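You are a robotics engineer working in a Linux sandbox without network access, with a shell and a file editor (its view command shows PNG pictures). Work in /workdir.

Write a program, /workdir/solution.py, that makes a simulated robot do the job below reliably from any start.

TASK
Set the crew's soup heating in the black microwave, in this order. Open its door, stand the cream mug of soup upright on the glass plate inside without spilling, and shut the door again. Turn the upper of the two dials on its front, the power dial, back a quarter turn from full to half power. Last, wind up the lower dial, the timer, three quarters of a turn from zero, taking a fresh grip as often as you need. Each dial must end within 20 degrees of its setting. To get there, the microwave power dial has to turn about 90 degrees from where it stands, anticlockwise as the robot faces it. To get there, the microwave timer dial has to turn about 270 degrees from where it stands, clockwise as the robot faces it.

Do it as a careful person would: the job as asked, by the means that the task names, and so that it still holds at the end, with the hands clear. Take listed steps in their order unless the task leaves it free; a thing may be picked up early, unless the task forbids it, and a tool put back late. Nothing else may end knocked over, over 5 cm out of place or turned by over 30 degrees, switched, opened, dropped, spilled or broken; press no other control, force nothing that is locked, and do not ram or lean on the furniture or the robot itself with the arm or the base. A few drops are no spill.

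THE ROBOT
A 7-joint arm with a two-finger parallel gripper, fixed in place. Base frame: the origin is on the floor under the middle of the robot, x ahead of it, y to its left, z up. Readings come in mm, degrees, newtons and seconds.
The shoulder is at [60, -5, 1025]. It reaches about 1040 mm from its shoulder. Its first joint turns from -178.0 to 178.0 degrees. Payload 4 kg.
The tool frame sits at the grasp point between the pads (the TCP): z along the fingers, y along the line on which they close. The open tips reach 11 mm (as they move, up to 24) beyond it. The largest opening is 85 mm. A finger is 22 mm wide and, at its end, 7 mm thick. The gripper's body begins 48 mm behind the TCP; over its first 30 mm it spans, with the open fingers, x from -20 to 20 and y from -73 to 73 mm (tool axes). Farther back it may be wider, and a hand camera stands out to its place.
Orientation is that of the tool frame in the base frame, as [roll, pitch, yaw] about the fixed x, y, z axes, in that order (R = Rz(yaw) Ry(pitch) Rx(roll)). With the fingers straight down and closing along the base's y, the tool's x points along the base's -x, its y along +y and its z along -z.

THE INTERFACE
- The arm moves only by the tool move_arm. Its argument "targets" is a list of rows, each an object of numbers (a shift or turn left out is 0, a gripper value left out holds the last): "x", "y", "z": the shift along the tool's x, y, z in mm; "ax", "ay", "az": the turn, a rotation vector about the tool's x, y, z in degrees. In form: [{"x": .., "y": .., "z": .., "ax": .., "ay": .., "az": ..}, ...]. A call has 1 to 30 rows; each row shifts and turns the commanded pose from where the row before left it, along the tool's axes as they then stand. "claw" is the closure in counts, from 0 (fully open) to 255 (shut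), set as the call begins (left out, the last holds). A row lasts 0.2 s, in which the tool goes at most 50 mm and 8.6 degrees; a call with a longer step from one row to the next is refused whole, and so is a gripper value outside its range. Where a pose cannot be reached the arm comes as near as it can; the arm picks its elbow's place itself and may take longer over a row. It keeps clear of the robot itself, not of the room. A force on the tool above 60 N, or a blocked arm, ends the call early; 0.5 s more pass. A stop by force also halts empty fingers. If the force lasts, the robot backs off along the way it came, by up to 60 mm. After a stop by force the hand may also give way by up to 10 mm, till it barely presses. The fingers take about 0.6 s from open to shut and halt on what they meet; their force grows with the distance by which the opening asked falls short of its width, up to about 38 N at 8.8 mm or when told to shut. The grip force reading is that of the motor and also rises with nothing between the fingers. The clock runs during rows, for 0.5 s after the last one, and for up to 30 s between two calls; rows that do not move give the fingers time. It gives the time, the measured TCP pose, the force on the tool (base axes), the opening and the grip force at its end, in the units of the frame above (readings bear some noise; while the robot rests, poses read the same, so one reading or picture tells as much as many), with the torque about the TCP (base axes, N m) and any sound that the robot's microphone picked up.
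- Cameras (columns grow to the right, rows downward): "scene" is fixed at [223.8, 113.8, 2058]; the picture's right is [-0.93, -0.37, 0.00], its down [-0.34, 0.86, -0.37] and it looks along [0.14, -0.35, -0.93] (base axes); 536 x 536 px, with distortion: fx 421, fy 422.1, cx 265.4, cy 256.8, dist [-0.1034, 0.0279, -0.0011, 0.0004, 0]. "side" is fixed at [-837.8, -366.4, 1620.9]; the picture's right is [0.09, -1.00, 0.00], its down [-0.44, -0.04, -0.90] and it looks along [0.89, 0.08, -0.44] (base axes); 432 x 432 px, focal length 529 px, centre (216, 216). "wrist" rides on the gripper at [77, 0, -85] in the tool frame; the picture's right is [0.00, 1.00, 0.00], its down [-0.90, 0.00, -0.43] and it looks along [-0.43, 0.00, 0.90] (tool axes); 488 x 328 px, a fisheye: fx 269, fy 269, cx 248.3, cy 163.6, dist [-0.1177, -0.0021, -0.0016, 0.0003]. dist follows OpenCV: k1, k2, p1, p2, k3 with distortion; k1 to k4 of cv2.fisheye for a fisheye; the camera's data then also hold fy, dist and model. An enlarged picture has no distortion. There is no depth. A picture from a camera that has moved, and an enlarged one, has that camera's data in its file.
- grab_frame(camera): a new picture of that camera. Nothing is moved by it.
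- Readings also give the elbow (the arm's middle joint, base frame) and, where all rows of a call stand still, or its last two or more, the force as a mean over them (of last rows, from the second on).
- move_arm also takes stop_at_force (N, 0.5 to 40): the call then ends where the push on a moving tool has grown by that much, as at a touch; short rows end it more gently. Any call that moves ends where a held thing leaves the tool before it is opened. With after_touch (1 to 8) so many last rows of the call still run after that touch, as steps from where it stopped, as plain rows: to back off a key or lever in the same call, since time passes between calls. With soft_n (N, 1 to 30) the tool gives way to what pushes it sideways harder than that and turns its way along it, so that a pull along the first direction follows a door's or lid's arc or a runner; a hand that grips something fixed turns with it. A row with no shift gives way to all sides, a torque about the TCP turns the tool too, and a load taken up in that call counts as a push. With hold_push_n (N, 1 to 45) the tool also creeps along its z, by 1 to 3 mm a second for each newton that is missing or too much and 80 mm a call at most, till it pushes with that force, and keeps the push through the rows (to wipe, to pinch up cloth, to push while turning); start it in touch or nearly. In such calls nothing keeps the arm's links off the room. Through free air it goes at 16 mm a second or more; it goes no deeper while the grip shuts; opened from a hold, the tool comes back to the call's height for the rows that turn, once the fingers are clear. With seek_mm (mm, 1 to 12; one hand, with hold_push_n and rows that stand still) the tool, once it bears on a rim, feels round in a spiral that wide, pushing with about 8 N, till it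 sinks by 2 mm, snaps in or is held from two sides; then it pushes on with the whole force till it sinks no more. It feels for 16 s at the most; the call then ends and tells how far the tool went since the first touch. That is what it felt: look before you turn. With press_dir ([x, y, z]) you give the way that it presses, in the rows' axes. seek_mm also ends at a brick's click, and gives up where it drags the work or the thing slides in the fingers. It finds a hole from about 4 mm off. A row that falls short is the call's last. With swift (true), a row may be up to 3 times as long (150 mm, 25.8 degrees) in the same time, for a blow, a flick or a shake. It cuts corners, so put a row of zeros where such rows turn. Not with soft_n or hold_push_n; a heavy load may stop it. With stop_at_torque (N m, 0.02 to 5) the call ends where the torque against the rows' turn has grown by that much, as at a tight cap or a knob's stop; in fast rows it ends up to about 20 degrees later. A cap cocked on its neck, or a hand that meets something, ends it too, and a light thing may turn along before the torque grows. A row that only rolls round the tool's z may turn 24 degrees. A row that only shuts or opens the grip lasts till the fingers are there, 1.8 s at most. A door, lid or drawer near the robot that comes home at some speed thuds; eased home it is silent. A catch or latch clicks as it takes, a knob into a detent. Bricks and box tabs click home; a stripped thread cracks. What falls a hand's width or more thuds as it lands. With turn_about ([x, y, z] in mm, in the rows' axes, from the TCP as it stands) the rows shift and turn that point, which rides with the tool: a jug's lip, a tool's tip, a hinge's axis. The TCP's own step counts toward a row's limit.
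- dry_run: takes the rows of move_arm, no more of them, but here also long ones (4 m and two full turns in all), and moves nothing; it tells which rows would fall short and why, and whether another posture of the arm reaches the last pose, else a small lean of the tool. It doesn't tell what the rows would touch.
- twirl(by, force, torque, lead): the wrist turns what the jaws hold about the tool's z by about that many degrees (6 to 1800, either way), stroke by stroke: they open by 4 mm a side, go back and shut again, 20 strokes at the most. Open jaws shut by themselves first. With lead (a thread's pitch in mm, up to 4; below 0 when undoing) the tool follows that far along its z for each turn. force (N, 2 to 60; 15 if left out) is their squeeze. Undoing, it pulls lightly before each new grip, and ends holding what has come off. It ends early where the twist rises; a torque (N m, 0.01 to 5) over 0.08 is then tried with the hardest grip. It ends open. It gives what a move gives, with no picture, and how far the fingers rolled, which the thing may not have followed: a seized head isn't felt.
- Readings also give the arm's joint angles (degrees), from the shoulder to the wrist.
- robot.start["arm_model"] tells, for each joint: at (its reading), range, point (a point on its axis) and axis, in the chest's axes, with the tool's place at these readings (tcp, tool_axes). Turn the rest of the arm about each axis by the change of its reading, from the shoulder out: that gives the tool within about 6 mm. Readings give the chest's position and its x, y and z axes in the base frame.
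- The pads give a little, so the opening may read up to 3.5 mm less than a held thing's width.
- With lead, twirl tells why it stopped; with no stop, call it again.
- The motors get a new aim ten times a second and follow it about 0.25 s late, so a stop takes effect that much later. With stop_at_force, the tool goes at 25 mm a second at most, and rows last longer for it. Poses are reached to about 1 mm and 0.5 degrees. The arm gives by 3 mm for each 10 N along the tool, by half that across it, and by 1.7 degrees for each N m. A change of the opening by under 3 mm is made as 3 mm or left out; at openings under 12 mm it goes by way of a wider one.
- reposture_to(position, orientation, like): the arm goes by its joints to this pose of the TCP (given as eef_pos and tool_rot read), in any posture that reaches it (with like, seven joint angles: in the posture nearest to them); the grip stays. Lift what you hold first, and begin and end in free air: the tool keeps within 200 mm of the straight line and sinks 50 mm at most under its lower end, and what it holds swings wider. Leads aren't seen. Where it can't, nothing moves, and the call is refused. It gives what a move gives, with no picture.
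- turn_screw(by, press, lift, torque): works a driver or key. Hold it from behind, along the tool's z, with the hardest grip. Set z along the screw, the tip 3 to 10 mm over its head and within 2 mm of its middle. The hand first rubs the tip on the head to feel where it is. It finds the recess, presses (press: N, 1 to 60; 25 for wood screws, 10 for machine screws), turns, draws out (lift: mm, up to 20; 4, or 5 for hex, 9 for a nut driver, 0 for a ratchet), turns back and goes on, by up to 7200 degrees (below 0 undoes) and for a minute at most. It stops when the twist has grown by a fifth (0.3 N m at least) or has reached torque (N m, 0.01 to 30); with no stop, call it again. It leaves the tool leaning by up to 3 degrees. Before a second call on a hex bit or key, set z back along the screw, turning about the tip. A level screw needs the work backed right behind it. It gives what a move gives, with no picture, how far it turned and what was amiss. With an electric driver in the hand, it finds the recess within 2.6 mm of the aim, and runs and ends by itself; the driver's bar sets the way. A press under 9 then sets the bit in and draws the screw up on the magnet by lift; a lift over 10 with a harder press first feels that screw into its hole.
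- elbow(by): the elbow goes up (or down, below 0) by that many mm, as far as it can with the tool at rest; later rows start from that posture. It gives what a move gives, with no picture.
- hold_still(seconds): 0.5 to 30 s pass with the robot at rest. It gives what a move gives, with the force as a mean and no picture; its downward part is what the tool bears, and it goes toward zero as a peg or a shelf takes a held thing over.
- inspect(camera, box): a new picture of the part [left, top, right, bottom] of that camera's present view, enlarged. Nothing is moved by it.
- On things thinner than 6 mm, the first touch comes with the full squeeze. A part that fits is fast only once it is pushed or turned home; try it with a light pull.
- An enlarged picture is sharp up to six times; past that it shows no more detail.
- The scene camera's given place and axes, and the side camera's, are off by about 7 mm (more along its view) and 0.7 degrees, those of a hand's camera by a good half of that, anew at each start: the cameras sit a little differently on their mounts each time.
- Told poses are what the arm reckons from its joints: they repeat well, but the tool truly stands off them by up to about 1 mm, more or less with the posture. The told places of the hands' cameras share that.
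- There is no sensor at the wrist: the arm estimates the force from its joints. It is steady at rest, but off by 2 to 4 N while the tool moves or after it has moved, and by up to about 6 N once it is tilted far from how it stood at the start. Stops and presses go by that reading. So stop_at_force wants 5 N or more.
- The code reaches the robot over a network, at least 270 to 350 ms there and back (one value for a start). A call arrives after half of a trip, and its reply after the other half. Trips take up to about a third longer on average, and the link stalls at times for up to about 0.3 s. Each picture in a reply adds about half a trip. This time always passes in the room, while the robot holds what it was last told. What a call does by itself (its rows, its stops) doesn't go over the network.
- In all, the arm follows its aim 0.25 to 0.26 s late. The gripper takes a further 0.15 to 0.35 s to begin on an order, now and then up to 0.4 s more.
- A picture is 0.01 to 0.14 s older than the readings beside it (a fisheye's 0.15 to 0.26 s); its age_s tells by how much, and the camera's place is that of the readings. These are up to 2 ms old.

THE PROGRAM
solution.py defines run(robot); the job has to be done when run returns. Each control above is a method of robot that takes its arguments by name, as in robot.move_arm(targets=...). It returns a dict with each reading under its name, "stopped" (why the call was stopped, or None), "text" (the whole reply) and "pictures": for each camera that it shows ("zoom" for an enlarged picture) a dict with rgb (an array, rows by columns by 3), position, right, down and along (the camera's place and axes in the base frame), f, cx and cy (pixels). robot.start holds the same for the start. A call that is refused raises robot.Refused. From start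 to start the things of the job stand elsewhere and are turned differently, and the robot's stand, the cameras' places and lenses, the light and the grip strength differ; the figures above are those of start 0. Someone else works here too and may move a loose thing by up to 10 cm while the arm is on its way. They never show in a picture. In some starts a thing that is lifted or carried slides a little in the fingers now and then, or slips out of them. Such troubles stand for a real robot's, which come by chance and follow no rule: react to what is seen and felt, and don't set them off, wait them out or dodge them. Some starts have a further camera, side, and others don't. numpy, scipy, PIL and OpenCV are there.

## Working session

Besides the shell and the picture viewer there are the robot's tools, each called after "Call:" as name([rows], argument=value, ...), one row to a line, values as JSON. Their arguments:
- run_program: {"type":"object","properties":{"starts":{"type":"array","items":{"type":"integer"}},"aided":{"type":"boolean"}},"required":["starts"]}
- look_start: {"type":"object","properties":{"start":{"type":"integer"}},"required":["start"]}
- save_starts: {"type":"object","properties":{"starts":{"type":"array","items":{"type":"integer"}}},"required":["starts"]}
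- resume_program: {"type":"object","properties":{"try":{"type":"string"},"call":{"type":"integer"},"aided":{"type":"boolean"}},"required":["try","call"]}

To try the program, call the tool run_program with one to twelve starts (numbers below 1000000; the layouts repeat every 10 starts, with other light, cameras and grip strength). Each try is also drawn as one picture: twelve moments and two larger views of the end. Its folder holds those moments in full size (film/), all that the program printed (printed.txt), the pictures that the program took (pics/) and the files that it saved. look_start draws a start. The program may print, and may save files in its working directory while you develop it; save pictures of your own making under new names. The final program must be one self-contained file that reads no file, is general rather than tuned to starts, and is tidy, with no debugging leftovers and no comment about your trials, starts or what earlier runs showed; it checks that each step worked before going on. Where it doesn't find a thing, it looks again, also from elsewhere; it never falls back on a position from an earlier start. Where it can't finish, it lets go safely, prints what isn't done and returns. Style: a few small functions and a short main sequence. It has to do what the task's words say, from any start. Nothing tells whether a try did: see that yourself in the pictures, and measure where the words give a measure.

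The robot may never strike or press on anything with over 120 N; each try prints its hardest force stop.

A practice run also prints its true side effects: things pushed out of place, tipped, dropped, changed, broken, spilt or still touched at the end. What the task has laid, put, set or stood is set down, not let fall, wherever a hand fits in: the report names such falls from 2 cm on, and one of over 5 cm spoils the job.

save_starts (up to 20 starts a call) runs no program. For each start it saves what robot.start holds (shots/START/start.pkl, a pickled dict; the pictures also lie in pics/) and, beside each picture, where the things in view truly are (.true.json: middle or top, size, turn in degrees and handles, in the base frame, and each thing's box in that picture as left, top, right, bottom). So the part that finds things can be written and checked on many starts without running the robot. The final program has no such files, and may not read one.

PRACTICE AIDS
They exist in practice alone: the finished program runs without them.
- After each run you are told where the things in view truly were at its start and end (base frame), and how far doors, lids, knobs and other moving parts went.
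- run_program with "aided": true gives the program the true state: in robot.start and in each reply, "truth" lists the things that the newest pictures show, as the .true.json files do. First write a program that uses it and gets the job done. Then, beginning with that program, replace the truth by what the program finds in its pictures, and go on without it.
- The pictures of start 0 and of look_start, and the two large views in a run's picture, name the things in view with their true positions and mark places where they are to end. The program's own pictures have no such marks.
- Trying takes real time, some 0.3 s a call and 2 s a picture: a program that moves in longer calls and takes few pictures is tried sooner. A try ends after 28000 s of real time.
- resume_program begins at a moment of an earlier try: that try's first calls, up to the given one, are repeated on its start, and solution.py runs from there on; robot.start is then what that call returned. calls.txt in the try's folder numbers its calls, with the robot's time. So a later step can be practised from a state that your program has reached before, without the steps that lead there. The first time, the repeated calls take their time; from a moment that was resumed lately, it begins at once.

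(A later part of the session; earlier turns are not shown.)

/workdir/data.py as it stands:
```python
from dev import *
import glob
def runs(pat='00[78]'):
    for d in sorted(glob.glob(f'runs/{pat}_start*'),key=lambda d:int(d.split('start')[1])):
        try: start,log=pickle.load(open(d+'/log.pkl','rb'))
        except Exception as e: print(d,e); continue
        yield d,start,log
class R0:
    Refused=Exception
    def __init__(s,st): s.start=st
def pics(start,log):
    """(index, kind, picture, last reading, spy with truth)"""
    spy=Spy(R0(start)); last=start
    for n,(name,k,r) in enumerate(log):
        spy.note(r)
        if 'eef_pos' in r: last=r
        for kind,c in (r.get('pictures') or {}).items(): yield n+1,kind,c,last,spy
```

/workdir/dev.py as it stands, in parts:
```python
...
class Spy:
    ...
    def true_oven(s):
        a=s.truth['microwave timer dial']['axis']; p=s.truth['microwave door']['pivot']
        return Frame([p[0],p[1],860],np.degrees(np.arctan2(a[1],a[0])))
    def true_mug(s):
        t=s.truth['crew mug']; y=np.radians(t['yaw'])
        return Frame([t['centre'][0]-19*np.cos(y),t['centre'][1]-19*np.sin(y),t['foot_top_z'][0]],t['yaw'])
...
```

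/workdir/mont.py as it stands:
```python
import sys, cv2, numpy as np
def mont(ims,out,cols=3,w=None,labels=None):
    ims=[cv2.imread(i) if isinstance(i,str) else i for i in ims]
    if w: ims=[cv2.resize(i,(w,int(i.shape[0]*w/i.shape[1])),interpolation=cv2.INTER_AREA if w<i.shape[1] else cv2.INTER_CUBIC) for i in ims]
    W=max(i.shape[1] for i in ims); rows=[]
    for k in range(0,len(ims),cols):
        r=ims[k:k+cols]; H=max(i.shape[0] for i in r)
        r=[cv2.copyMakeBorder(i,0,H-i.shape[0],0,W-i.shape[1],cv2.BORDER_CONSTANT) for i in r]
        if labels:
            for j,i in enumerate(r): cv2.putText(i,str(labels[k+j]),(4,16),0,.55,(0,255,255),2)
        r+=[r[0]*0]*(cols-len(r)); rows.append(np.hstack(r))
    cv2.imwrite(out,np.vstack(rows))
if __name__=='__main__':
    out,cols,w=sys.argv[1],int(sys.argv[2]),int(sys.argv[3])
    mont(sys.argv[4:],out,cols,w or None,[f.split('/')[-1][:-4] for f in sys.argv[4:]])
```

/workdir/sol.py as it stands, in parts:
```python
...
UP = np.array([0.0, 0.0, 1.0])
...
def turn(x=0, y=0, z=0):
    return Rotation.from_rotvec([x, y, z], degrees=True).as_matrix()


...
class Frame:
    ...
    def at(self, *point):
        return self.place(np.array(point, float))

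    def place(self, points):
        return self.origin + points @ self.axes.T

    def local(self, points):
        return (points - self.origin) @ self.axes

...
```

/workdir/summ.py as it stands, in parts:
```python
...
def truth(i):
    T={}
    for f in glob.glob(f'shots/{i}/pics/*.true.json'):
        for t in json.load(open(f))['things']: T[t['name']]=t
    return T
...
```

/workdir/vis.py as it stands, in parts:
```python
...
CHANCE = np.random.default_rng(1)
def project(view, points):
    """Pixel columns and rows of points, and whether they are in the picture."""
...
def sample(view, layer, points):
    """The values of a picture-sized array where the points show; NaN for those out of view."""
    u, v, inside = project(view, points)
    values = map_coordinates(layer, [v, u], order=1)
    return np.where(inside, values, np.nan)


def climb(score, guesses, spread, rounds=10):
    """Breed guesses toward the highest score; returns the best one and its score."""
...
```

View /workdir/v/mg.png

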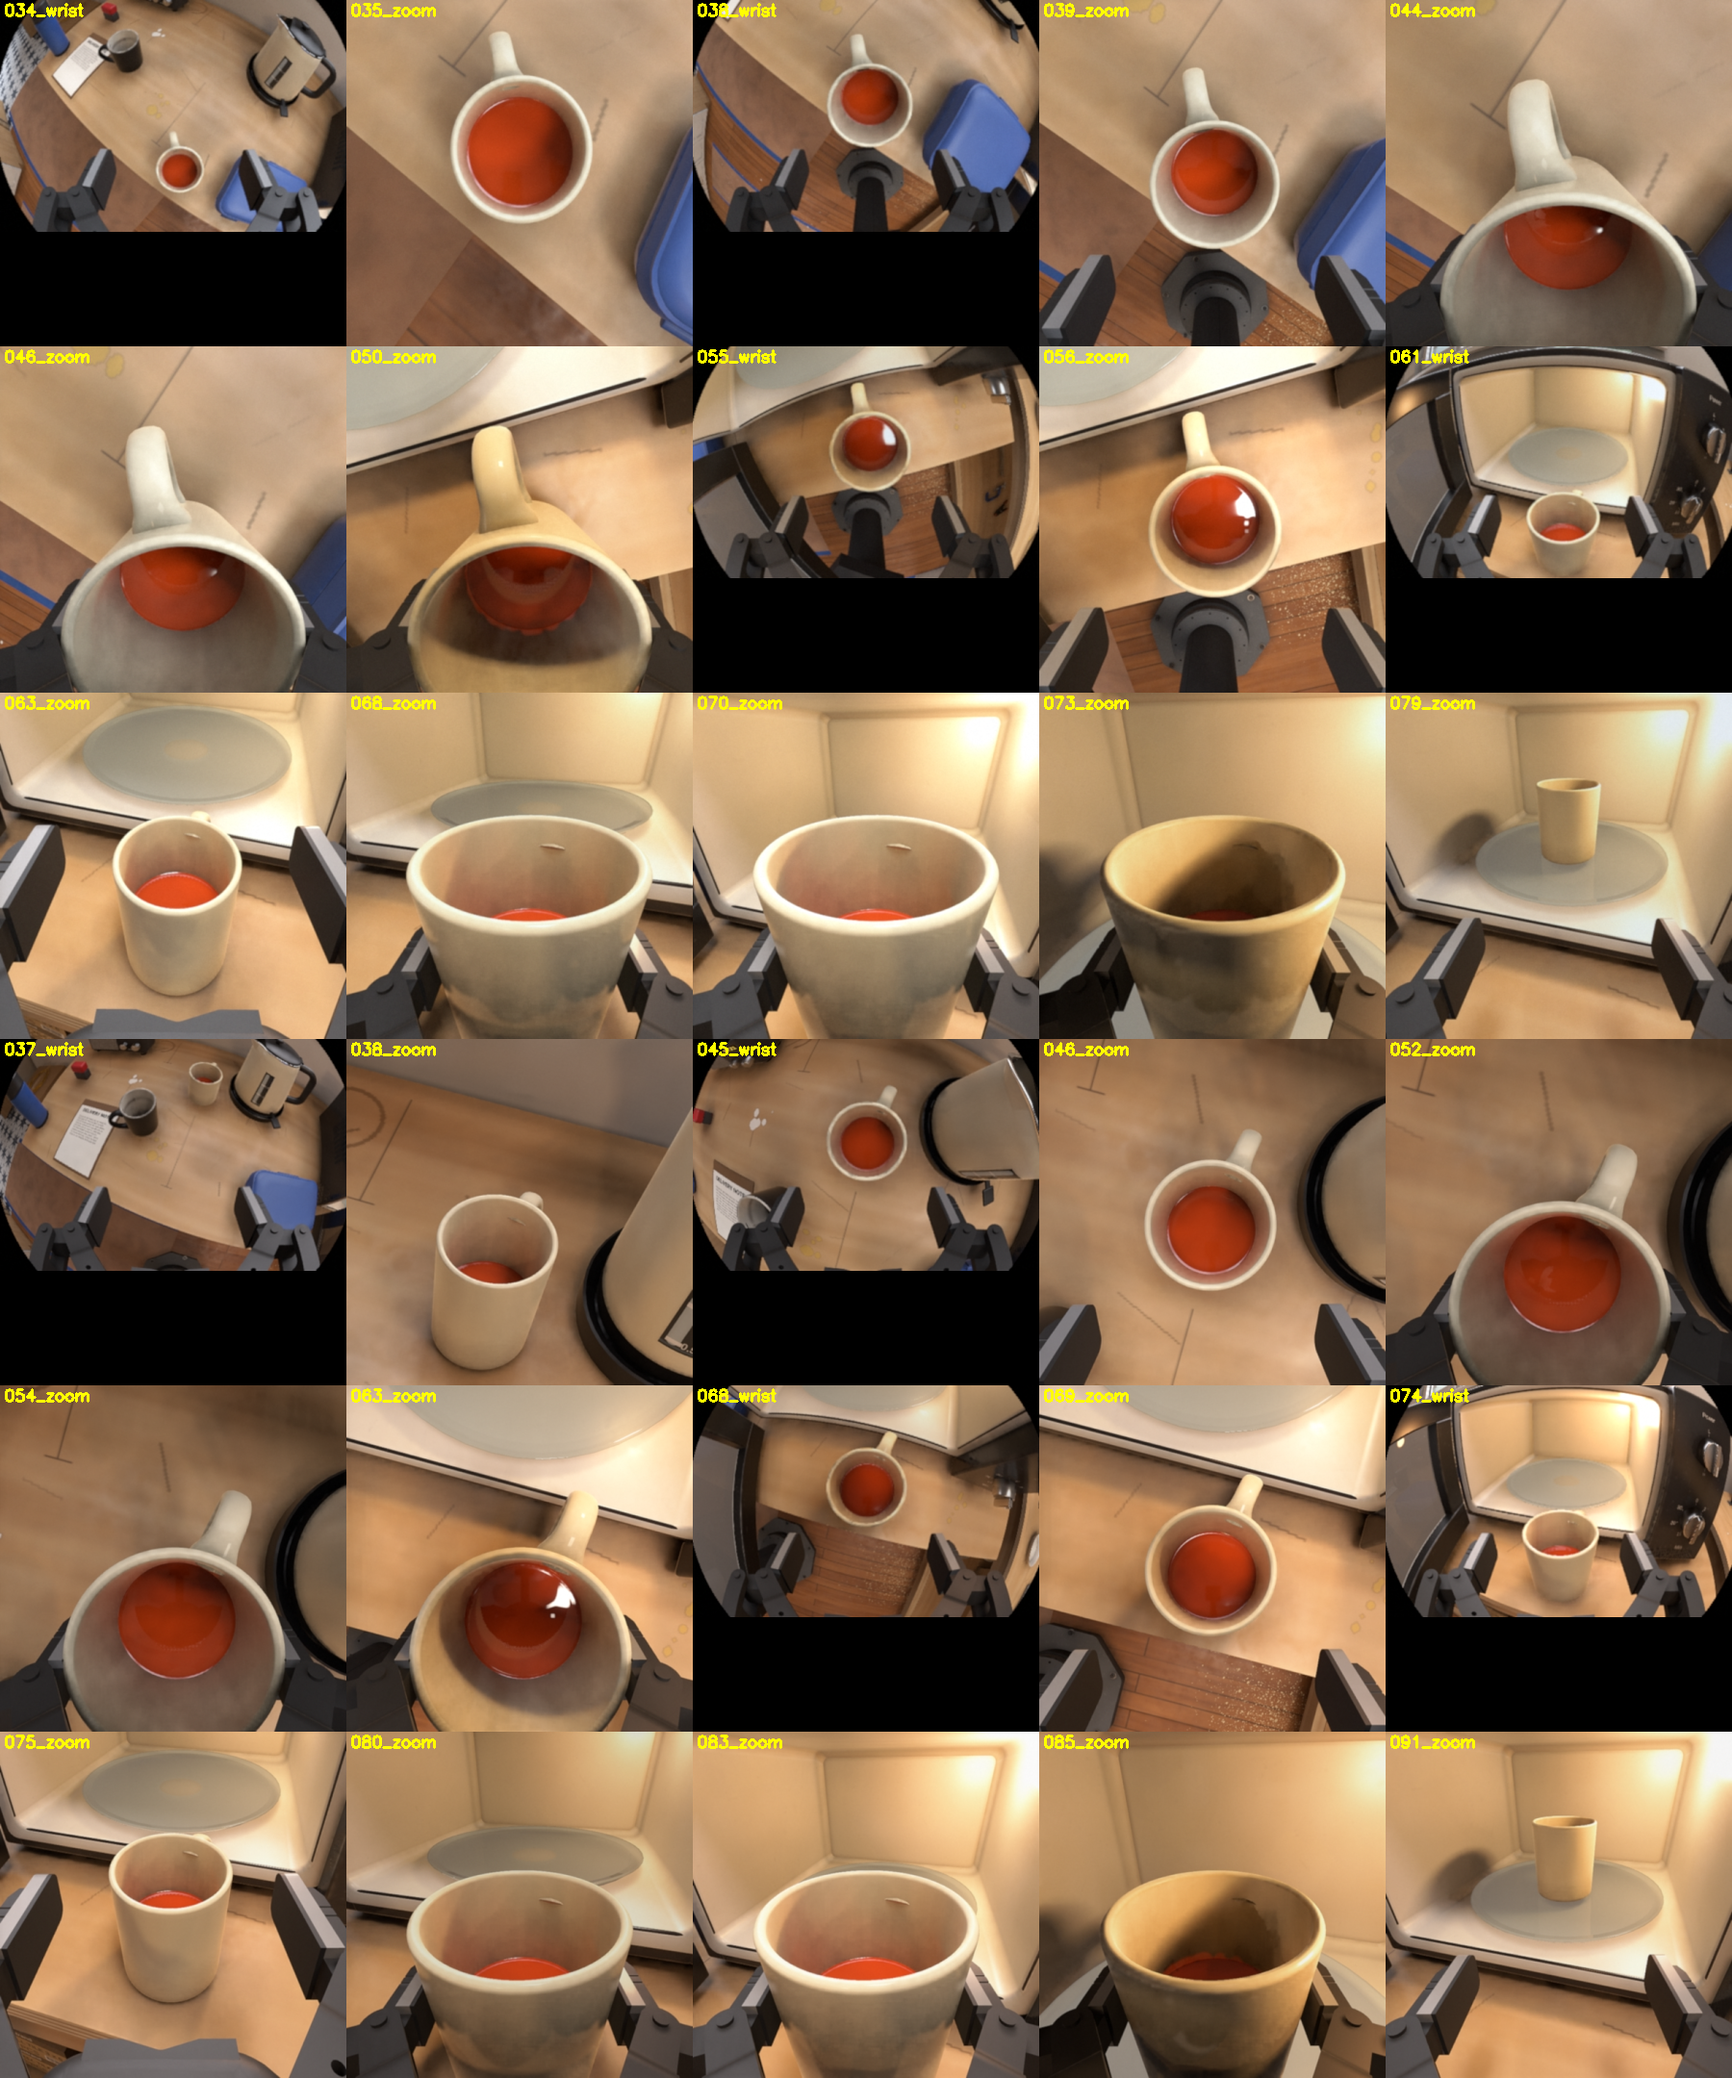

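```bash
cd /workdir && cat > t20.py <<'E'
from data import *
for d,start,log in runs():
    print(d); prev=None
    for n,kind,c,last,spy in pics(start,log):
        if kind=='zoom' and 70<last['opening']<84:
            m=spy.true_mug(); R=Rotation.from_euler('xyz',last['tool_rot'],degrees=True).as_matrix(); o=spy.true_oven()
            rel=m.at(0,0,95)-last['eef_pos']
            print('  ',n,'t %.0f'%last['t'],'rim-tcp',rel@o.axes,'tilt',spy.truth['crew mug']['tilt'],'z',o.local(m.origin)[2].round(),'op',last['opening'],last['finger_force'],'pitch %.0f'%np.degrees(np.arcsin(-R[2,2])),'F',last['contact_force'],last['moment'])
E
python3 t20.py
```

```text
runs/007_start0
   34 t 72 rim-tcp [ 0.3 -0.1 23.2] tilt 0 z 0.0 op 79.2 38.2 pitch 65 F [-0.6, -1.6, 2.2] [0.18, 0.11, 0.06]
   36 t 74 rim-tcp [ 1.4 -0.4 23.4] tilt 0 z 34.0 op 79.2 37.8 pitch 65 F [1.6, -2.6, -4.0] [0.3, 0.42, 0.04]
   42 t 90 rim-tcp [-0.3 -0.6 -0.9] tilt 4 z 10.0 op 77.5 33.0 pitch 65 F [0.0, -1.8, -4.4] [0.17, 0.05, 0.25]
   56 t 116 rim-tcp [ 0.6  0.4 40.5] tilt 0 z 0.0 op 77.1 38.1 pitch 5 F [1.6, -0.9, 0.5] [0.13, 0.07, -0.03]
   58 t 119 rim-tcp [-1.2  0.4 33.8] tilt 0 z 62.0 op 76.8 36.6 pitch 5 F [2.1, -2.7, -3.8] [0.15, 0.05, 0.25]
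   60 t 124 rim-tcp [-1.9 -0.1 33. ] tilt 1 z 61.0 op 76.8 36.0 pitch 5 F [2.6, -1.7, -2.5] [0.13, 0.29, 0.11]
runs/008_start1
   34 t 78 rim-tcp [ 1.4 -0.5 33.4] tilt 0 z 0.0 op 78.7 29.9 pitch 70 F [0.5, 0.8, 1.8] [0.15, 0.17, -0.25]
   36 t 80 rim-tcp [ 1.  -0.3 32.8] tilt 0 z 37.0 op 78.7 29.3 pitch 70 F [1.3, 0.2, -5.4] [-0.12, 0.11, -0.43]
   38 t 87 rim-tcp [ 0.1 -1.1 27.3] tilt 2 z 33.0 op 78.7 28.9 pitch 70 F [1.3, -0.9, -6.2] [0.17, 0.05, -0.01]
   52 t 114 rim-tcp [ 0.1 -0.9 48.6] tilt 0 z 0.0 op 77.9 29.7 pitch 5 F [3.1, -0.2, -1.5] [0.02, 0.2, -0.69]
   54 t 117 rim-tcp [ 0.2 -1.3 47.8] tilt 0 z 77.0 op 77.9 29.6 pitch 5 F [4.4, 0.5, -6.8] [-0.15, 0.12, -0.84]
   56 t 120 rim-tcp [ 0.3 -0.2 48.3] tilt 0 z 76.0 op 77.9 29.5 pitch 5 F [2.7, 0.0, -6.1] [-0.1, 0.16, -0.64]
runs/007_start2
   38 t 94 rim-tcp [-0.1 -0.4 25.2] tilt 0 z 0.0 op 77.1 33.7 pitch 65 F [2.3, 2.1, 0.7] [-0.22, 0.26, 0.04]
   40 t 97 rim-tcp [-0.2  0.2 24.7] tilt 0 z 36.0 op 77.1 34.0 pitch 65 F [2.1, 0.7, -5.3] [0.02, 0.19, -0.18]
   46 t 114 rim-tcp [-0.9  0.3 25.5] tilt 0 z 36.0 op 77.1 34.2 pitch 65 F [1.0, 0.4, -3.1] [-0.06, 0.25, -0.04]
   60 t 143 rim-tcp [-0.4  0.5 40.5] tilt 0 z 0.0 op 76.8 33.8 pitch 5 F [0.7, 2.4, -1.0] [0.06, -0.32, -0.33]
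   62 t 146 rim-tcp [-0.2  0.5 40.5] tilt 0 z 69.0 op 76.8 33.9 pitch 5 F [0.5, 2.2, -7.7] [0.06, -0.61, -0.24]
   64 t 151 rim-tcp [-0.3  0.6 40.6] tilt 0 z 69.0 op 76.8 33.2 pitch 5 F [-0.8, 1.3, -4.6] [-0.03, -0.23, -0.08]
runs/008_start3
   34 t 75 rim-tcp [-0.6 -0.3 35.6] tilt 0 z 0.0 op 82.8 29.6 pitch 78 F [-4.3, 0.6, 5.2] [0.32, -0.58, 0.04]
   36 t 78 rim-tcp [ 0.1  0.2 30.7] tilt 1 z 28.0 op 78.8 30.5 pitch 78 F [-2.0, -0.5, -4.0] [0.19, -0.27, -0.05]
   38 t 84 rim-tcp [-0.2 -0.  31.6] tilt 0 z 34.0 op 78.8 30.7 pitch 78 F [-2.6, 1.5, -4.3] [-0.13, -0.43, 0.07]
   52 t 112 rim-tcp [-0.6  0.5 49.2] tilt 0 z 0.0 op 77.6 31.1 pitch 5 F [-4.5, 0.4, -1.5] [-0.07, -0.13, 0.51]
   54 t 114 rim-tcp [-0.6 -0.2 48.9] tilt 0 z 78.0 op 77.6 31.0 pitch 5 F [-4.5, -0.8, -4.8] [-0.1, 0.03, 0.71]
   56 t 118 rim-tcp [-0.2  0.3 49.2] tilt 0 z 77.0 op 77.6 30.6 pitch 5 F [-5.0, -2.4, -4.0] [0.03, 0.19, 0.95]
runs/008_start4
   38 t 98 rim-tcp [ 0.3  0.1 29.2] tilt 0 z 0.0 op 78.8 34.5 pitch 62 F [-0.6, 2.1, 0.6] [-0.06, -0.07, -0.09]
   40 t 101 rim-tcp [ 0.8  0.3 28.7] tilt 0 z 39.0 op 78.8 34.6 pitch 62 F [-0.8, -1.0, -5.4] [0.21, -0.21, -0.14]
   42 t 108 rim-tcp [ 2.1 -2.9 26.8] tilt 0 z 36.0 op 77.5 30.2 pitch 62 F [0.4, 2.0, -3.7] [-0.13, 0.09, -0.06]
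   54 t 130 rim-tcp [-0.4 -0.3 35.8] tilt 0 z 0.0 op 82.8 33.5 pitch 78 F [2.2, 2.0, 7.0] [-0.19, 0.03, 0.0]
   56 t 132 rim-tcp [-0.9  0.3 34.8] tilt 0 z 33.0 op 82.8 33.7 pitch 78 F [0.5, -0.8, -4.7] [0.09, 0.12, -0.09]
   58 t 135 rim-tcp [-0.3  0.2 36.1] tilt 0 z 37.0 op 82.8 33.7 pitch 78 F [0.5, -0.4, -3.3] [0.1, 0.21, 0.04]
   72 t 165 rim-tcp [ 1.6 -0.5 48. ] tilt 0 z 0.0 op 78.0 34.3 pitch 5 F [0.5, 1.9, 0.8] [0.27, 0.14, -0.54]
   74 t 168 rim-tcp [-5.3 -2.3 -8.4] tilt 0 z 20.0 op 79.5 35.4 pitch 5 F [-0.5, 1.7, 0.0] [0.43, 0.43, -0.55]
runs/008_start5
   37 t 93 rim-tcp [ 0.8 -1.  34.5] tilt 0 z 0.0 op 82.4 30.1 pitch 78 F [-2.0, 2.3, 8.1] [-0.32, 0.03, -0.18]
   39 t 95 rim-tcp [ 1.  -0.8 34.8] tilt 0 z 32.0 op 82.4 30.5 pitch 78 F [0.3, 0.6, -5.7] [-0.16, 0.01, -0.13]
   41 t 102 rim-tcp [-1.6 -0.9 34.3] tilt 0 z 32.0 op 82.4 30.4 pitch 78 F [-0.3, 0.6, -3.7] [-0.08, 0.19, 0.07]
   56 t 135 rim-tcp [-0.2  0.2 49.4] tilt 0 z 0.0 op 77.8 31.7 pitch 5 F [1.6, 5.5, -3.2] [0.09, -0.43, -0.44]
   58 t 138 rim-tcp [ 0.4 -0.5 49.1] tilt 0 z 78.0 op 77.8 31.6 pitch 5 F [2.2, 1.9, -6.1] [0.17, -0.35, 0.11]
   60 t 141 rim-tcp [-0.6 -0.6 49.5] tilt 0 z 78.0 op 77.8 31.2 pitch 5 F [2.7, 4.9, -8.2] [0.12, -0.71, -0.32]
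runs/008_start6
   38 t 93 rim-tcp [ 0.   0.  32.3] tilt 0 z 0.0 op 79.2 31.2 pitch 70 F [1.7, 0.8, 3.8] [-0.24, 0.24, 0.16]
   40 t 95 rim-tcp [ 0.5 -0.3 31. ] tilt 0 z 35.0 op 78.8 29.7 pitch 70 F [0.4, -1.4, -4.6] [0.19, -0.24, 0.21]
   42 t 102 rim-tcp [-1.   0.  30.8] tilt 1 z 37.0 op 78.8 29.4 pitch 70 F [0.0, 0.9, -2.3] [-0.21, 0.07, 0.3]
   57 t 137 rim-tcp [ 0.9  0.2 48.8] tilt 0 z 0.0 op 78.0 31.7 pitch 5 F [-1.7, 1.7, 0.8] [-0.52, -0.29, 0.1]
   59 t 139 rim-tcp [ 1.6  0.2 48.7] tilt 0 z 78.0 op 78.0 31.8 pitch 5 F [-2.1, -0.2, -5.3] [-0.36, -0.5, 0.13]
   61 t 142 rim-tcp [ 0.8 -0.4 47.5] tilt 1 z 76.0 op 78.0 31.4 pitch 5 F [-3.3, -3.0, -2.9] [-0.47, -0.17, 0.53]
runs/008_start7
   37 t 80 rim-tcp [ 0.5  0.2 36. ] tilt 0 z 0.0 op 81.9 24.4 pitch 78 F [-0.4, 0.0, 3.3] [0.09, -0.11, 0.01]
   39 t 82 rim-tcp [ 0.   0.3 35.2] tilt 0 z 34.0 op 81.9 24.4 pitch 78 F [0.7, 0.3, -5.2] [-0.09, 0.15, -0.05]
   41 t 89 rim-tcp [-0.4 -0.1 35.6] tilt 0 z 36.0 op 81.9 25.0 pitch 78 F [0.1, 1.2, -3.6] [-0.04, -0.01, 0.13]
   55 t 117 rim-tcp [-0.2  0.7 49.8] tilt 0 z 0.0 op 77.7 26.1 pitch 5 F [-0.9, -0.9, 0.3] [-0.24, -0.15, 0.22]
   57 t 120 rim-tcp [ 0.8  0.6 49.5] tilt 1 z 78.0 op 77.7 25.8 pitch 5 F [1.0, 0.6, -4.9] [-0.22, -0.07, -0.01]
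   59 t 123 rim-tcp [ 0.3  1.1 49.1] tilt 0 z 78.0 op 77.7 26.2 pitch 5 F [0.7, 1.3, -4.1] [-0.26, -0.07, 0.15]
runs/008_start8
   33 t 76 rim-tcp [ 0.6 -1.  32.8] tilt 0 z 0.0 op 78.7 33.2 pitch 70 F [-1.9, 3.2, 2.8] [0.04, -0.05, -0.07]
   35 t 78 rim-tcp [ 0.3 -1.3 32.1] tilt 0 z 36.0 op 78.7 33.8 pitch 70 F [-1.0, 0.6, -5.6] [0.03, -0.28, -0.19]
   37 t 84 rim-tcp [ 0.9 -1.2 28.8] tilt 1 z 34.0 op 77.6 28.1 pitch 70 F [0.3, 1.4, -5.8] [-0.32, -0.03, -0.06]
   51 t 112 rim-tcp [ 1.3  0.1 48.5] tilt 0 z 0.0 op 76.7 33.6 pitch 5 F [2.4, 1.3, 0.2] [0.2, -0.42, -0.05]
   53 t 114 rim-tcp [ 0.7  0.1 48.1] tilt 0 z 76.0 op 76.7 33.7 pitch 5 F [0.8, -1.0, -5.7] [0.07, -0.26, 0.15]
   55 t 118 rim-tcp [ 0.9 -0.2 48. ] tilt 0 z 76.0 op 76.7 33.5 pitch 5 F [2.6, -0.1, -4.7] [-0.04, -0.24, 0.14]
runs/008_start9
   35 t 80 rim-tcp [-0.2  0.  31.2] tilt 0 z 0.0 op 77.3 38.7 pitch 70 F [-0.3, 1.5, 2.7] [-0.19, 0.19, 0.0]
   37 t 82 rim-tcp [-0.7  0.5 31.3] tilt 0 z 33.0 op 77.3 38.2 pitch 70 F [0.1, 0.2, -5.6] [0.07, -0.01, -0.11]
   40 t 91 rim-tcp [ 0.3 -0.4 30.7] tilt 0 z 38.0 op 76.8 38.3 pitch 70 F [-0.3, 0.7, -4.7] [-0.2, -0.01, 0.17]
   52 t 114 rim-tcp [-0.8 -0.2 36. ] tilt 0 z 0.0 op 83.3 36.6 pitch 78 F [-1.3, 1.5, 5.7] [-0.18, -0.19, -0.03]
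   54 t 116 rim-tcp [-0.7 -0.1 35.3] tilt 0 z 33.0 op 83.3 36.8 pitch 78 F [0.2, -1.6, -6.1] [0.15, -0.05, -0.03]
   56 t 119 rim-tcp [-0.3 -0.6 36.6] tilt 0 z 38.0 op 83.3 36.8 pitch 78 F [-0.1, 2.3, -5.7] [-0.28, 0.1, -0.07]
   71 t 151 rim-tcp [ 0.5 -0.4 48.5] tilt 0 z 0.0 op 78.0 38.6 pitch 5 F [0.7, -0.9, 0.0] [-0.32, 0.13, -0.02]
   73 t 154 rim-tcp [ 1.1 -0.5 48.4] tilt 0 z 77.0 op 78.0 38.5 pitch 5 F [0.6, 1.9, -3.9] [-0.21, 0.09, -0.56]
   75 t 157 rim-tcp [ 1.3 -0.8 48.2] tilt 0 z 77.0 op 78.0 38.5 pitch 5 F [0.1, 0.5, -4.7] [-0.29, 0.12, -0.18]
```

```bash
cd /workdir && cat > mugdata.py <<'E'
from data import *
mounts=np.load('mounts.npy')
def fix(c,R,m):
    if c is None: return c
    spin=R@turn(*m[3:])@R.T
    return dict(c,position=np.array(c['position'])+R@m[:3],**{a:spin@np.array(c[a]) for a in('right','down','along')})
def mugpics():
    """(run, n, role, kind, view, true mug, oven, tcp pose)"""
    for i,(d,start,log) in enumerate(runs()):
        P=[]
        for n,kind,c,last,spy in pics(start,log):
            R=Rotation.from_euler('xyz',last['tool_rot'],degrees=True).as_matrix(); m=spy.true_mug(); o=spy.true_oven()
            if spy.truth['microwave door']['now']<30: continue
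            pitch=np.degrees(np.arcsin(-R[2,2])); held=70<last['opening']<84; inside=o.local(m.origin)[0]>100 and o.local(m.origin)[1]<0
            role=('held' if held else 'plate' if inside else 'free')+('S' if pitch<10 else 'T')
            yield i,n,role,kind,fix(c,R,mounts[i]),m,o,(np.array(last['eef_pos']),R)
E
cat > t21.py <<'E'
from mugdata import *
from vis import *
from mont import mont
ims=[];L=[]
for i,n,role,kind,c,m,o,pose in mugpics():
    if kind=='zoom' and i in (0,1,4,7,8) and (role=='freeT'):
        rgb=cv2.GaussianBlur(c['rgb'].astype(np.float32),(0,0),1.2)
        r=(rgb[...,0]-rgb[...,1])/(rgb[...,0]+rgb[...,1]+20)
        im=c['rgb'][...,::-1].copy()
        a=np.radians(np.arange(0,360,10))
        for rad,z,col in((39,94,(0,255,0)),(35,94,(0,255,0)),(35,50,(255,255,0))):
            u,v,_=project(c,m.place(np.c_[rad*np.cos(a),rad*np.sin(a),0*a+z]))
            for p in zip(u,v): cv2.circle(im,(int(round(p[0])),int(round(p[1]))),1,col,-1)
        u,v,_=project(c,m.place(np.array([[45,0,80],[55,0,80],[65,0,76],[75,0,60]])))
        for p in zip(u,v): cv2.circle(im,(int(round(p[0])),int(round(p[1]))),2,(255,0,0),-1)
        ims+=[im,cv2.applyColorMap(np.clip(r/0.8*255,0,255).astype(np.uint8),cv2.COLORMAP_JET)];L+=[f'{i} {n}','']
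mont(ims[:30],'v/w.png',6,300,L)
E
python3 t21.py
```

```text
(no output)
```

View /workdir/v/w.png

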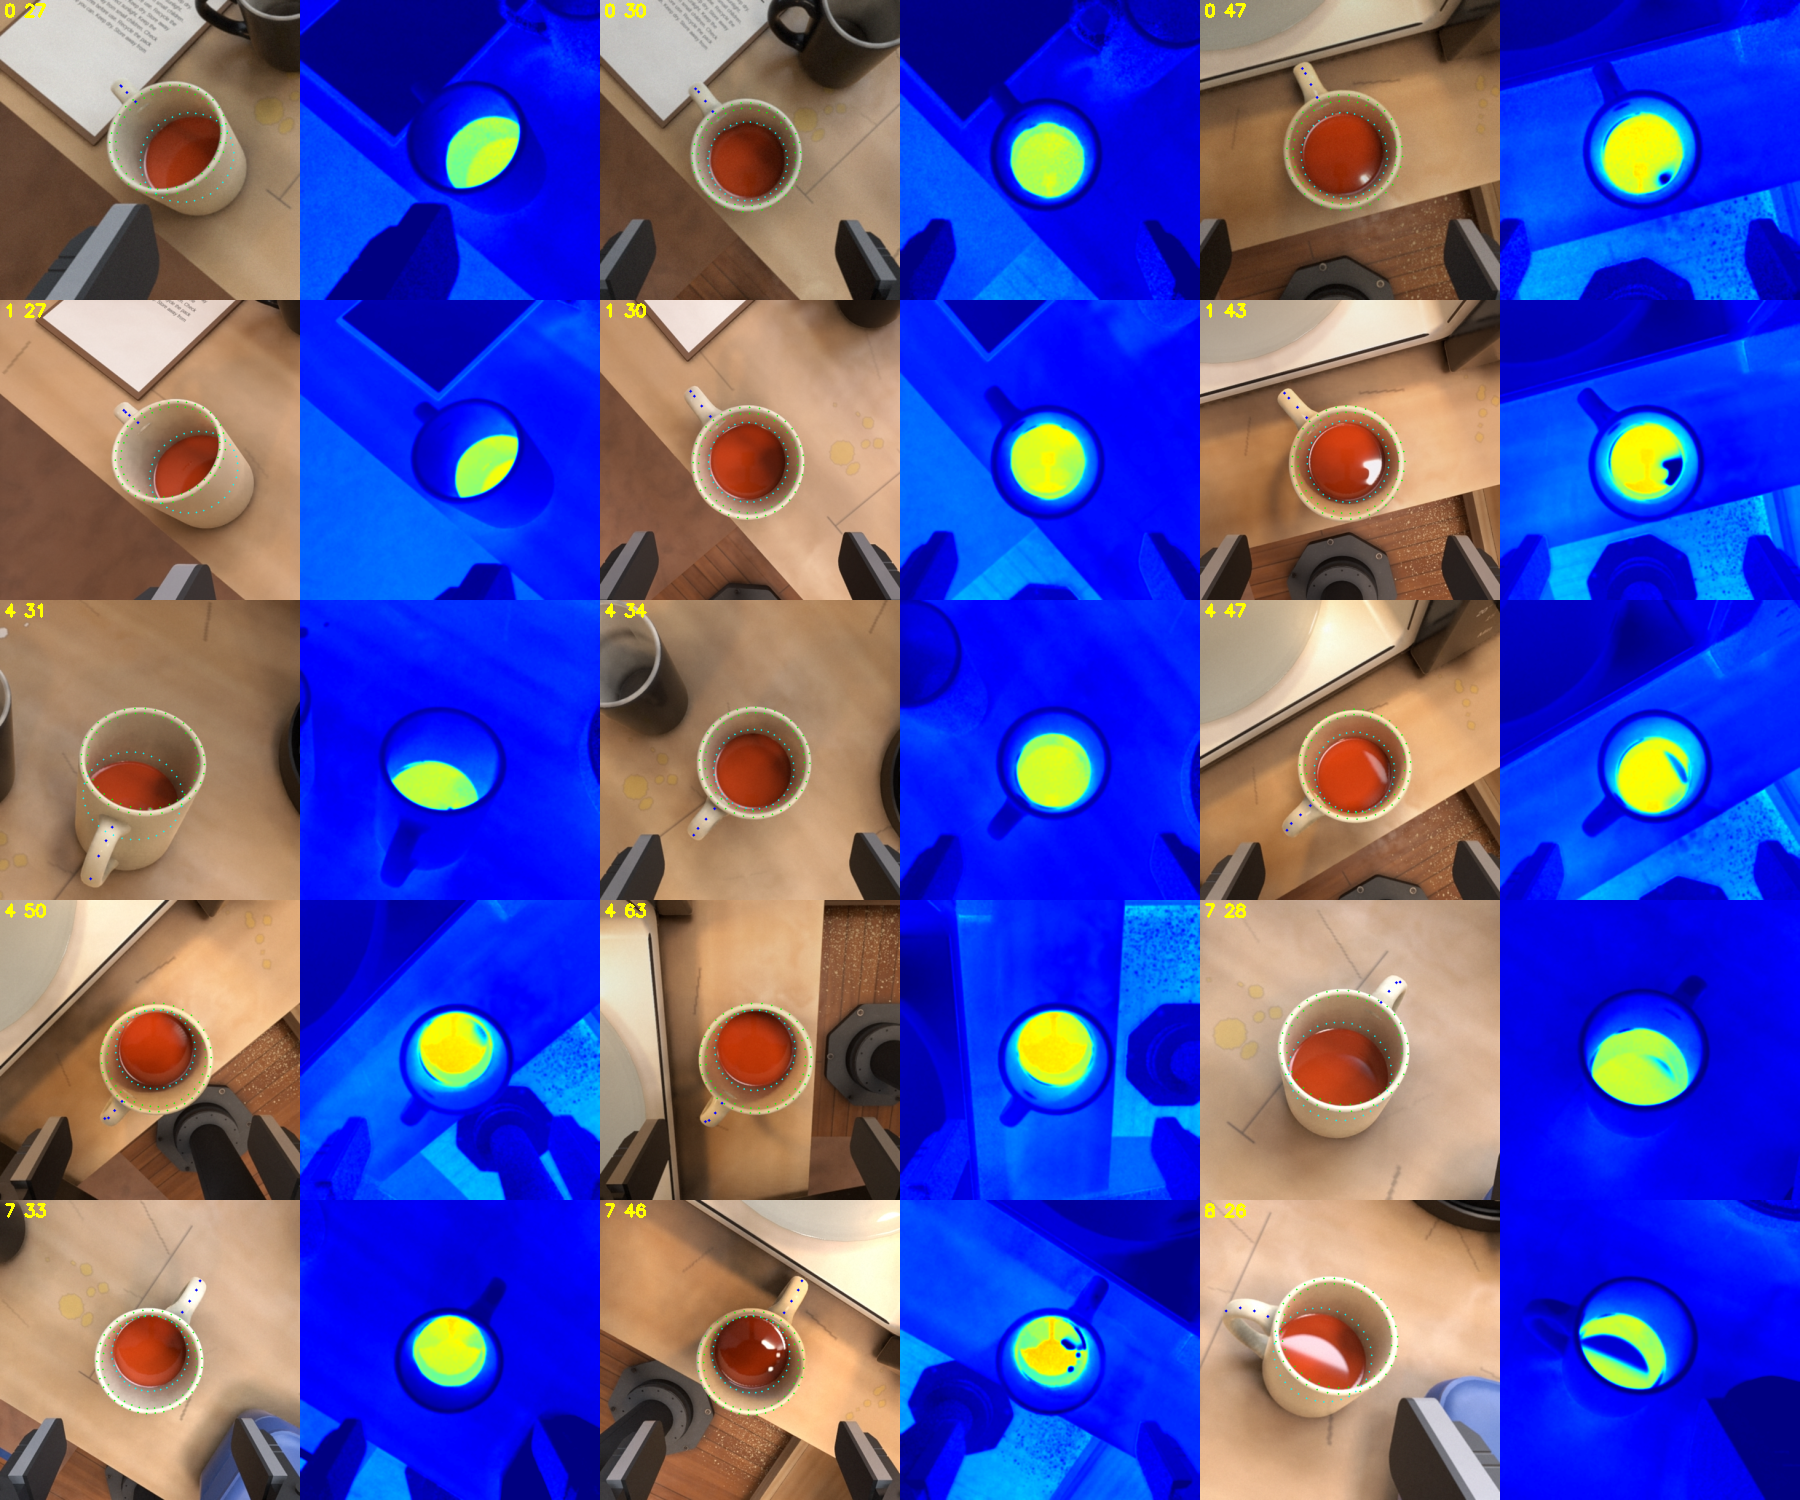

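```bash
cd /workdir && cat >> vis.py <<'E'


SOUP_DEPTH, SOUP_RADIUS = 52, 33


def redness(view):
    red, green, _ = cv2.GaussianBlur(view["rgb"].astype(np.float32), (0, 0), 0.8).transpose(2, 0, 1)
    return (red - green) / (red + green + 20)


def circles(radii, count):
    angles = np.linspace(0, 2 * np.pi, count, endpoint=False)
    return np.concatenate([np.c_[radius * np.cos(angles), radius * np.sin(angles), 0 * angles] for radius in radii])


def soup_match(view, red, rims):
    """How well the red in a picture agrees with the soup that would show in mugs with these rim centres."""
    spots = circles((8, 17, 24, 30, 42, 50), 14)
    points = rims[:, None] + spots
    rays = points - view["position"]
    below = spots - rays * SOUP_DEPTH / rays[..., 2:]
    expected = np.clip(SOUP_RADIUS - np.hypot(below[..., 0], below[..., 1]) + 2, 0, 4) / 4 * (np.arange(84) < 56)
    seen = np.nan_to_num(np.clip((sample(view, red, points) - 0.27) / 0.1, 0, 1))
    return np.minimum(seen, expected).sum(1) / (np.maximum(seen, expected).sum(1) + 3)


def paleness(view, place):
    """How much paler each pixel is than its surroundings, at the scale of a mug's rim at that place."""
    pixel = view["f"] / np.linalg.norm(place - view["position"])
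    pale = np.log(view["rgb"][..., 1] + np.float32(15)) - 3 * redness(view)
    return np.clip((cv2.GaussianBlur(pale, (0, 0), pixel) - cv2.GaussianBlur(pale, (0, 0), 3 * pixel)) / 0.1, -1, 1)


def fit_rim(view, guesses, spread):
    """The centre of the mug's rim near one of the guesses, and how well it shows."""
    red, pale, ring = redness(view), paleness(view, guesses.mean(0)), circles([37], 48) - UP
    def score(rims):
        return np.nansum(sample(view, pale, rims[:, None] + ring), 1) / 48 + 0.5 * soup_match(view, red, rims)
    return climb(score, guesses, spread)
E
cat > t22.py <<'E'
from mugdata import *
from vis import *
import collections
out=collections.defaultdict(list)
for i,n,role,kind,c,m,o,pose in mugpics():
    if kind!='zoom': continue
    rim=m.at(0,0,95)
    if role[:4]=='held':
        G=rim+CHANCE.uniform(-2,2,3)+np.array(list(product((-6,-3,0,3,6),(-6,-3,0,3,6),range(-60,15,2)))); sp=[2,2,2]
    else:
        G=rim+np.r_[CHANCE.uniform(-2,2,2),0]+np.array(list(product(range(-40,40,3),range(-40,40,3),[0]))); sp=[2,2,0]
    p,s=fit_rim(c,G,sp); sm=soup_match(c,redness(c),p[None])[0]
    e=(p-rim)@o.axes
    out[role].append('%d:%d %s %.2f %.2f'%(i,n,e,s-.5*sm,sm))
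for r,l in out.items():
    print(r)
    for k in range(0,len(l),4): print('  ',' | '.join('%-36s'%a for a in l[k:k+4]))
E
time python3 t22.py
```

```text
freeT
   0:27 [0.3 2.5 0. ] 0.99 0.83         | 0:30 [1.4 2.  0. ] 1.00 0.88         | 0:47 [ 2.8 -0.4  0. ] 1.00 0.83      | 1:27 [0.1 2.2 0. ] 0.98 0.85        
   1:30 [0.2 0.7 0. ] 1.00 0.91         | 1:43 [-0.2  1.9  0. ] 1.00 0.83      | 2:28 [ 2.7 -1.8  0. ] 0.98 0.52      | 2:34 [1.6 0.  0. ] 1.00 0.90        
   2:51 [ 2.2 -0.4  0. ] 1.00 0.89      | 3:27 [0.6 1.5 0. ] 1.00 0.90         | 3:30 [0.7 1.2 0. ] 1.00 0.91         | 3:43 [0.7 0.4 0. ] 1.00 0.84        
   4:31 [ 0.3 -0.3  0. ] 1.00 0.86      | 4:34 [-0.3 -0.5  0. ] 1.00 0.91      | 4:47 [-0.1  0.4  0. ] 1.00 0.87      | 4:50 [-1.4  1.1  0. ] 1.00 0.87     
   4:63 [-0.7  1.1  0. ] 1.00 0.88      | 5:27 [-1.9  0.8  0. ] 1.00 0.77      | 5:33 [-0.1 -0.1  0. ] 1.00 0.89      | 5:46 [-0.3  0.4  0. ] 1.00 0.88     
   6:28 [-0.3 -0.1  0. ] 1.00 0.61      | 6:34 [ 0.8 -0.9  0. ] 1.00 0.92      | 6:47 [1.  1.6 0. ] 1.00 0.86         | 7:28 [0.4 0.5 0. ] 1.00 0.90        
   7:33 [0.2 0.8 0. ] 1.00 0.91         | 7:46 [-0.2 -0.8  0. ] 1.00 0.80      | 8:26 [0.5 0.4 0. ] 1.00 0.67         | 8:29 [-0.1  1.5  0. ] 1.00 0.93     
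   8:42 [2.1 0.7 0. ] 1.00 0.84         | 9:27 [0.1 0.6 0. ] 0.82 0.78         | 9:31 [ 0.4 -1.2  0. ] 1.00 0.89      | 9:45 [0.4 1.  0. ] 1.00 0.85        
   9:48 [-0.1  1.1  0. ] 1.00 0.90      | 9:61 [-0.  1.  0.] 1.00 0.88        
heldT
   0:34 [  1.1   1.  -55.4] 0.91 0.61   | 0:36 [ -0.2   1.7 -54.6] 0.94 0.61   | 0:42 [4.6 0.8 8.7] 1.00 0.82         | 1:34 [  0.1   1.1 -50.5] 0.85 0.53  
   1:36 [  0.2   0.4 -51.7] 0.89 0.52   | 1:38 [1.4 0.3 4.8] 0.68 0.77         | 2:38 [2.1 1.7 2.4] 0.71 0.85         | 2:40 [  1.1   0.4 -55. ] 0.91 0.57  
   2:46 [2.6 0.3 1.2] 0.75 0.81         | 3:34 [2.6 2.2 0.4] 0.60 0.73         | 3:36 [2.1 3.  2.5] 0.62 0.79         | 3:38 [1.5 0.4 1.1] 0.65 0.73        
   4:38 [ -0.9  -0.5 -54.9] 0.87 0.59   | 4:40 [0.2 1.2 1.9] 0.72 0.89         | 4:42 [1.2 1.  3.6] 0.75 0.84         | 4:54 [1.1 1.2 3.7] 0.50 0.66        
   4:56 [ 2.1 -0.7  3.4] 0.51 0.69      | 4:58 [-0.7 -0.6  0. ] 0.59 0.72      | 5:37 [1.4 1.7 2.6] 0.61 0.71         | 5:39 [1.1 1.8 2.4] 0.61 0.69        
   5:41 [ 2.9 -1.8  3.3] 0.58 0.64      | 6:38 [  1.5  -0.  -52.4] 0.81 0.54   | 6:40 [  1.4   0.1 -52. ] 0.86 0.53   | 6:42 [-0.3 -1.4  4.2] 0.73 0.75     
   7:37 [1.5 1.7 0.4] 0.62 0.79         | 7:39 [ 2.4  1.8 -0.1] 0.63 0.79      | 7:41 [3.  3.  1.3] 0.58 0.69         | 8:33 [0.3 2.1 0.4] 0.75 0.83        
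   8:35 [  2.1   4.2 -50. ] 0.88 0.56   | 8:37 [ 5.2 -0.5  3.8] 0.78 0.78      | 9:35 [  0.5  -0.5 -51.6] 0.83 0.55   | 9:37 [  0.2  -0.9 -53.3] 0.88 0.53  
   9:40 [-1.1 -1.1  2.6] 0.72 0.79      | 9:52 [ 1.5 -1.   1.5] 0.58 0.59      | 9:54 [ 1.1 -2.   2.7] 0.54 0.73      | 9:56 [-0.2  0.2  1.2] 0.60 0.75     
freeS
   0:52 [ 1.2 -0.7  0. ] 0.98 0.23      | 1:48 [-0.6  0.6  0. ] 0.98 0.70      | 2:56 [-0.6 -1.2  0. ] 0.97 0.42      | 3:48 [ 0.1 -0.8  0. ] 0.97 0.72     
   4:68 [-0.3  0.2  0. ] 0.99 0.60      | 5:52 [-0.1 -0.6  0. ] 1.00 0.73      | 6:53 [-0.   0.3  0. ] 1.00 0.60      | 7:51 [ 0.5 -0.8  0. ] 0.98 0.59     
   8:47 [ 1.2 -1.3  0. ] 0.98 0.56      | 9:67 [-0.4  0.5  0. ] 0.97 0.66     
heldS
   0:56 [-4.  -0.7  1.9] 1.00 0.19      | 0:58 [-2.1 -0.6  1.5] 1.00 0.25      | 0:60 [-1.9 -2.5  3.9] 1.00 0.25      | 1:52 [-5.3 -0.5  1.1] 1.00 0.12     
   1:54 [-3.1  0.6  1.1] 1.00 0.00      | 1:56 [-3.6 -1.7  2.4] 0.98 0.00      | 2:60 [-3.1 -1.7  1. ] 1.00 0.33      | 2:62 [-2.6 -1.6 -0.1] 1.00 0.34     
   2:64 [-3.5 -2.6  2.5] 0.99 0.23      | 3:52 [-3.2 -1.2  1.2] 1.00 0.00      | 3:54 [-1.9  0.4  0.8] 1.00 0.00      | 3:56 [-2.  -2.5  1.9] 0.97 0.00     
   4:72 [-2.2  0.   1. ] 1.00 0.00      | 4:74 [-1.6 -0.4  2. ] 0.81 0.73      | 5:56 [-2.6 -2.2 -0. ] 1.00 0.00      | 5:58 [-2.1 -1.4  0.4] 1.00 0.00     
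   5:60 [-0.7 -3.7  0.5] 0.99 0.00      | 6:57 [-1.4 -1.4  0.5] 1.00 0.00      | 6:59 [-2.6 -1.1  1.1] 1.00 0.00      | 6:61 [-0.9 -2.1  2.3] 0.97 0.00     
   7:55 [-2.7 -1.   2. ] 1.00 0.00      | 7:57 [-1.5 -0.2  1.6] 1.00 0.00      | 7:59 [-1.2 -2.8  3. ] 0.97 0.00      | 8:51 [-2.  -0.1  1.6] 1.00 0.00     
   8:53 [-0.6 -0.1  2.5] 1.00 0.00      | 8:55 [-0.3 -1.8  2. ] 0.95 0.00      | 9:71 [-2.4 -0.7  1.8] 1.00 0.00      | 9:73 [-1.7  0.1  0.8] 1.00 0.00     
   9:75 [-3.6 -2.7  3.1] 0.98 0.00     
plateS
   0:65 [10.3 -1.2  0. ] 0.80 0.00      | 1:61 [10.9  0.1  0. ] 0.81 0.00      | 2:69 [ 7.5 -2.1  0. ] 0.88 0.00      | 3:61 [ 8.5 -0.5  0. ] 0.84 0.00     
   5:65 [ 4.9 -2.6  0. ] 0.90 0.00      | 6:66 [ 5.  -1.2  0. ] 0.87 0.00      | 7:64 [ 9.4 -2.2  0. ] 0.86 0.00      | 8:60 [ 7.2 -2.1  0. ] 0.86 0.00     
   9:80 [14.2  1.5  0. ] 0.83 0.00     
real	0m13.105s
user	0m12.563s
sys	0m0.736s
```

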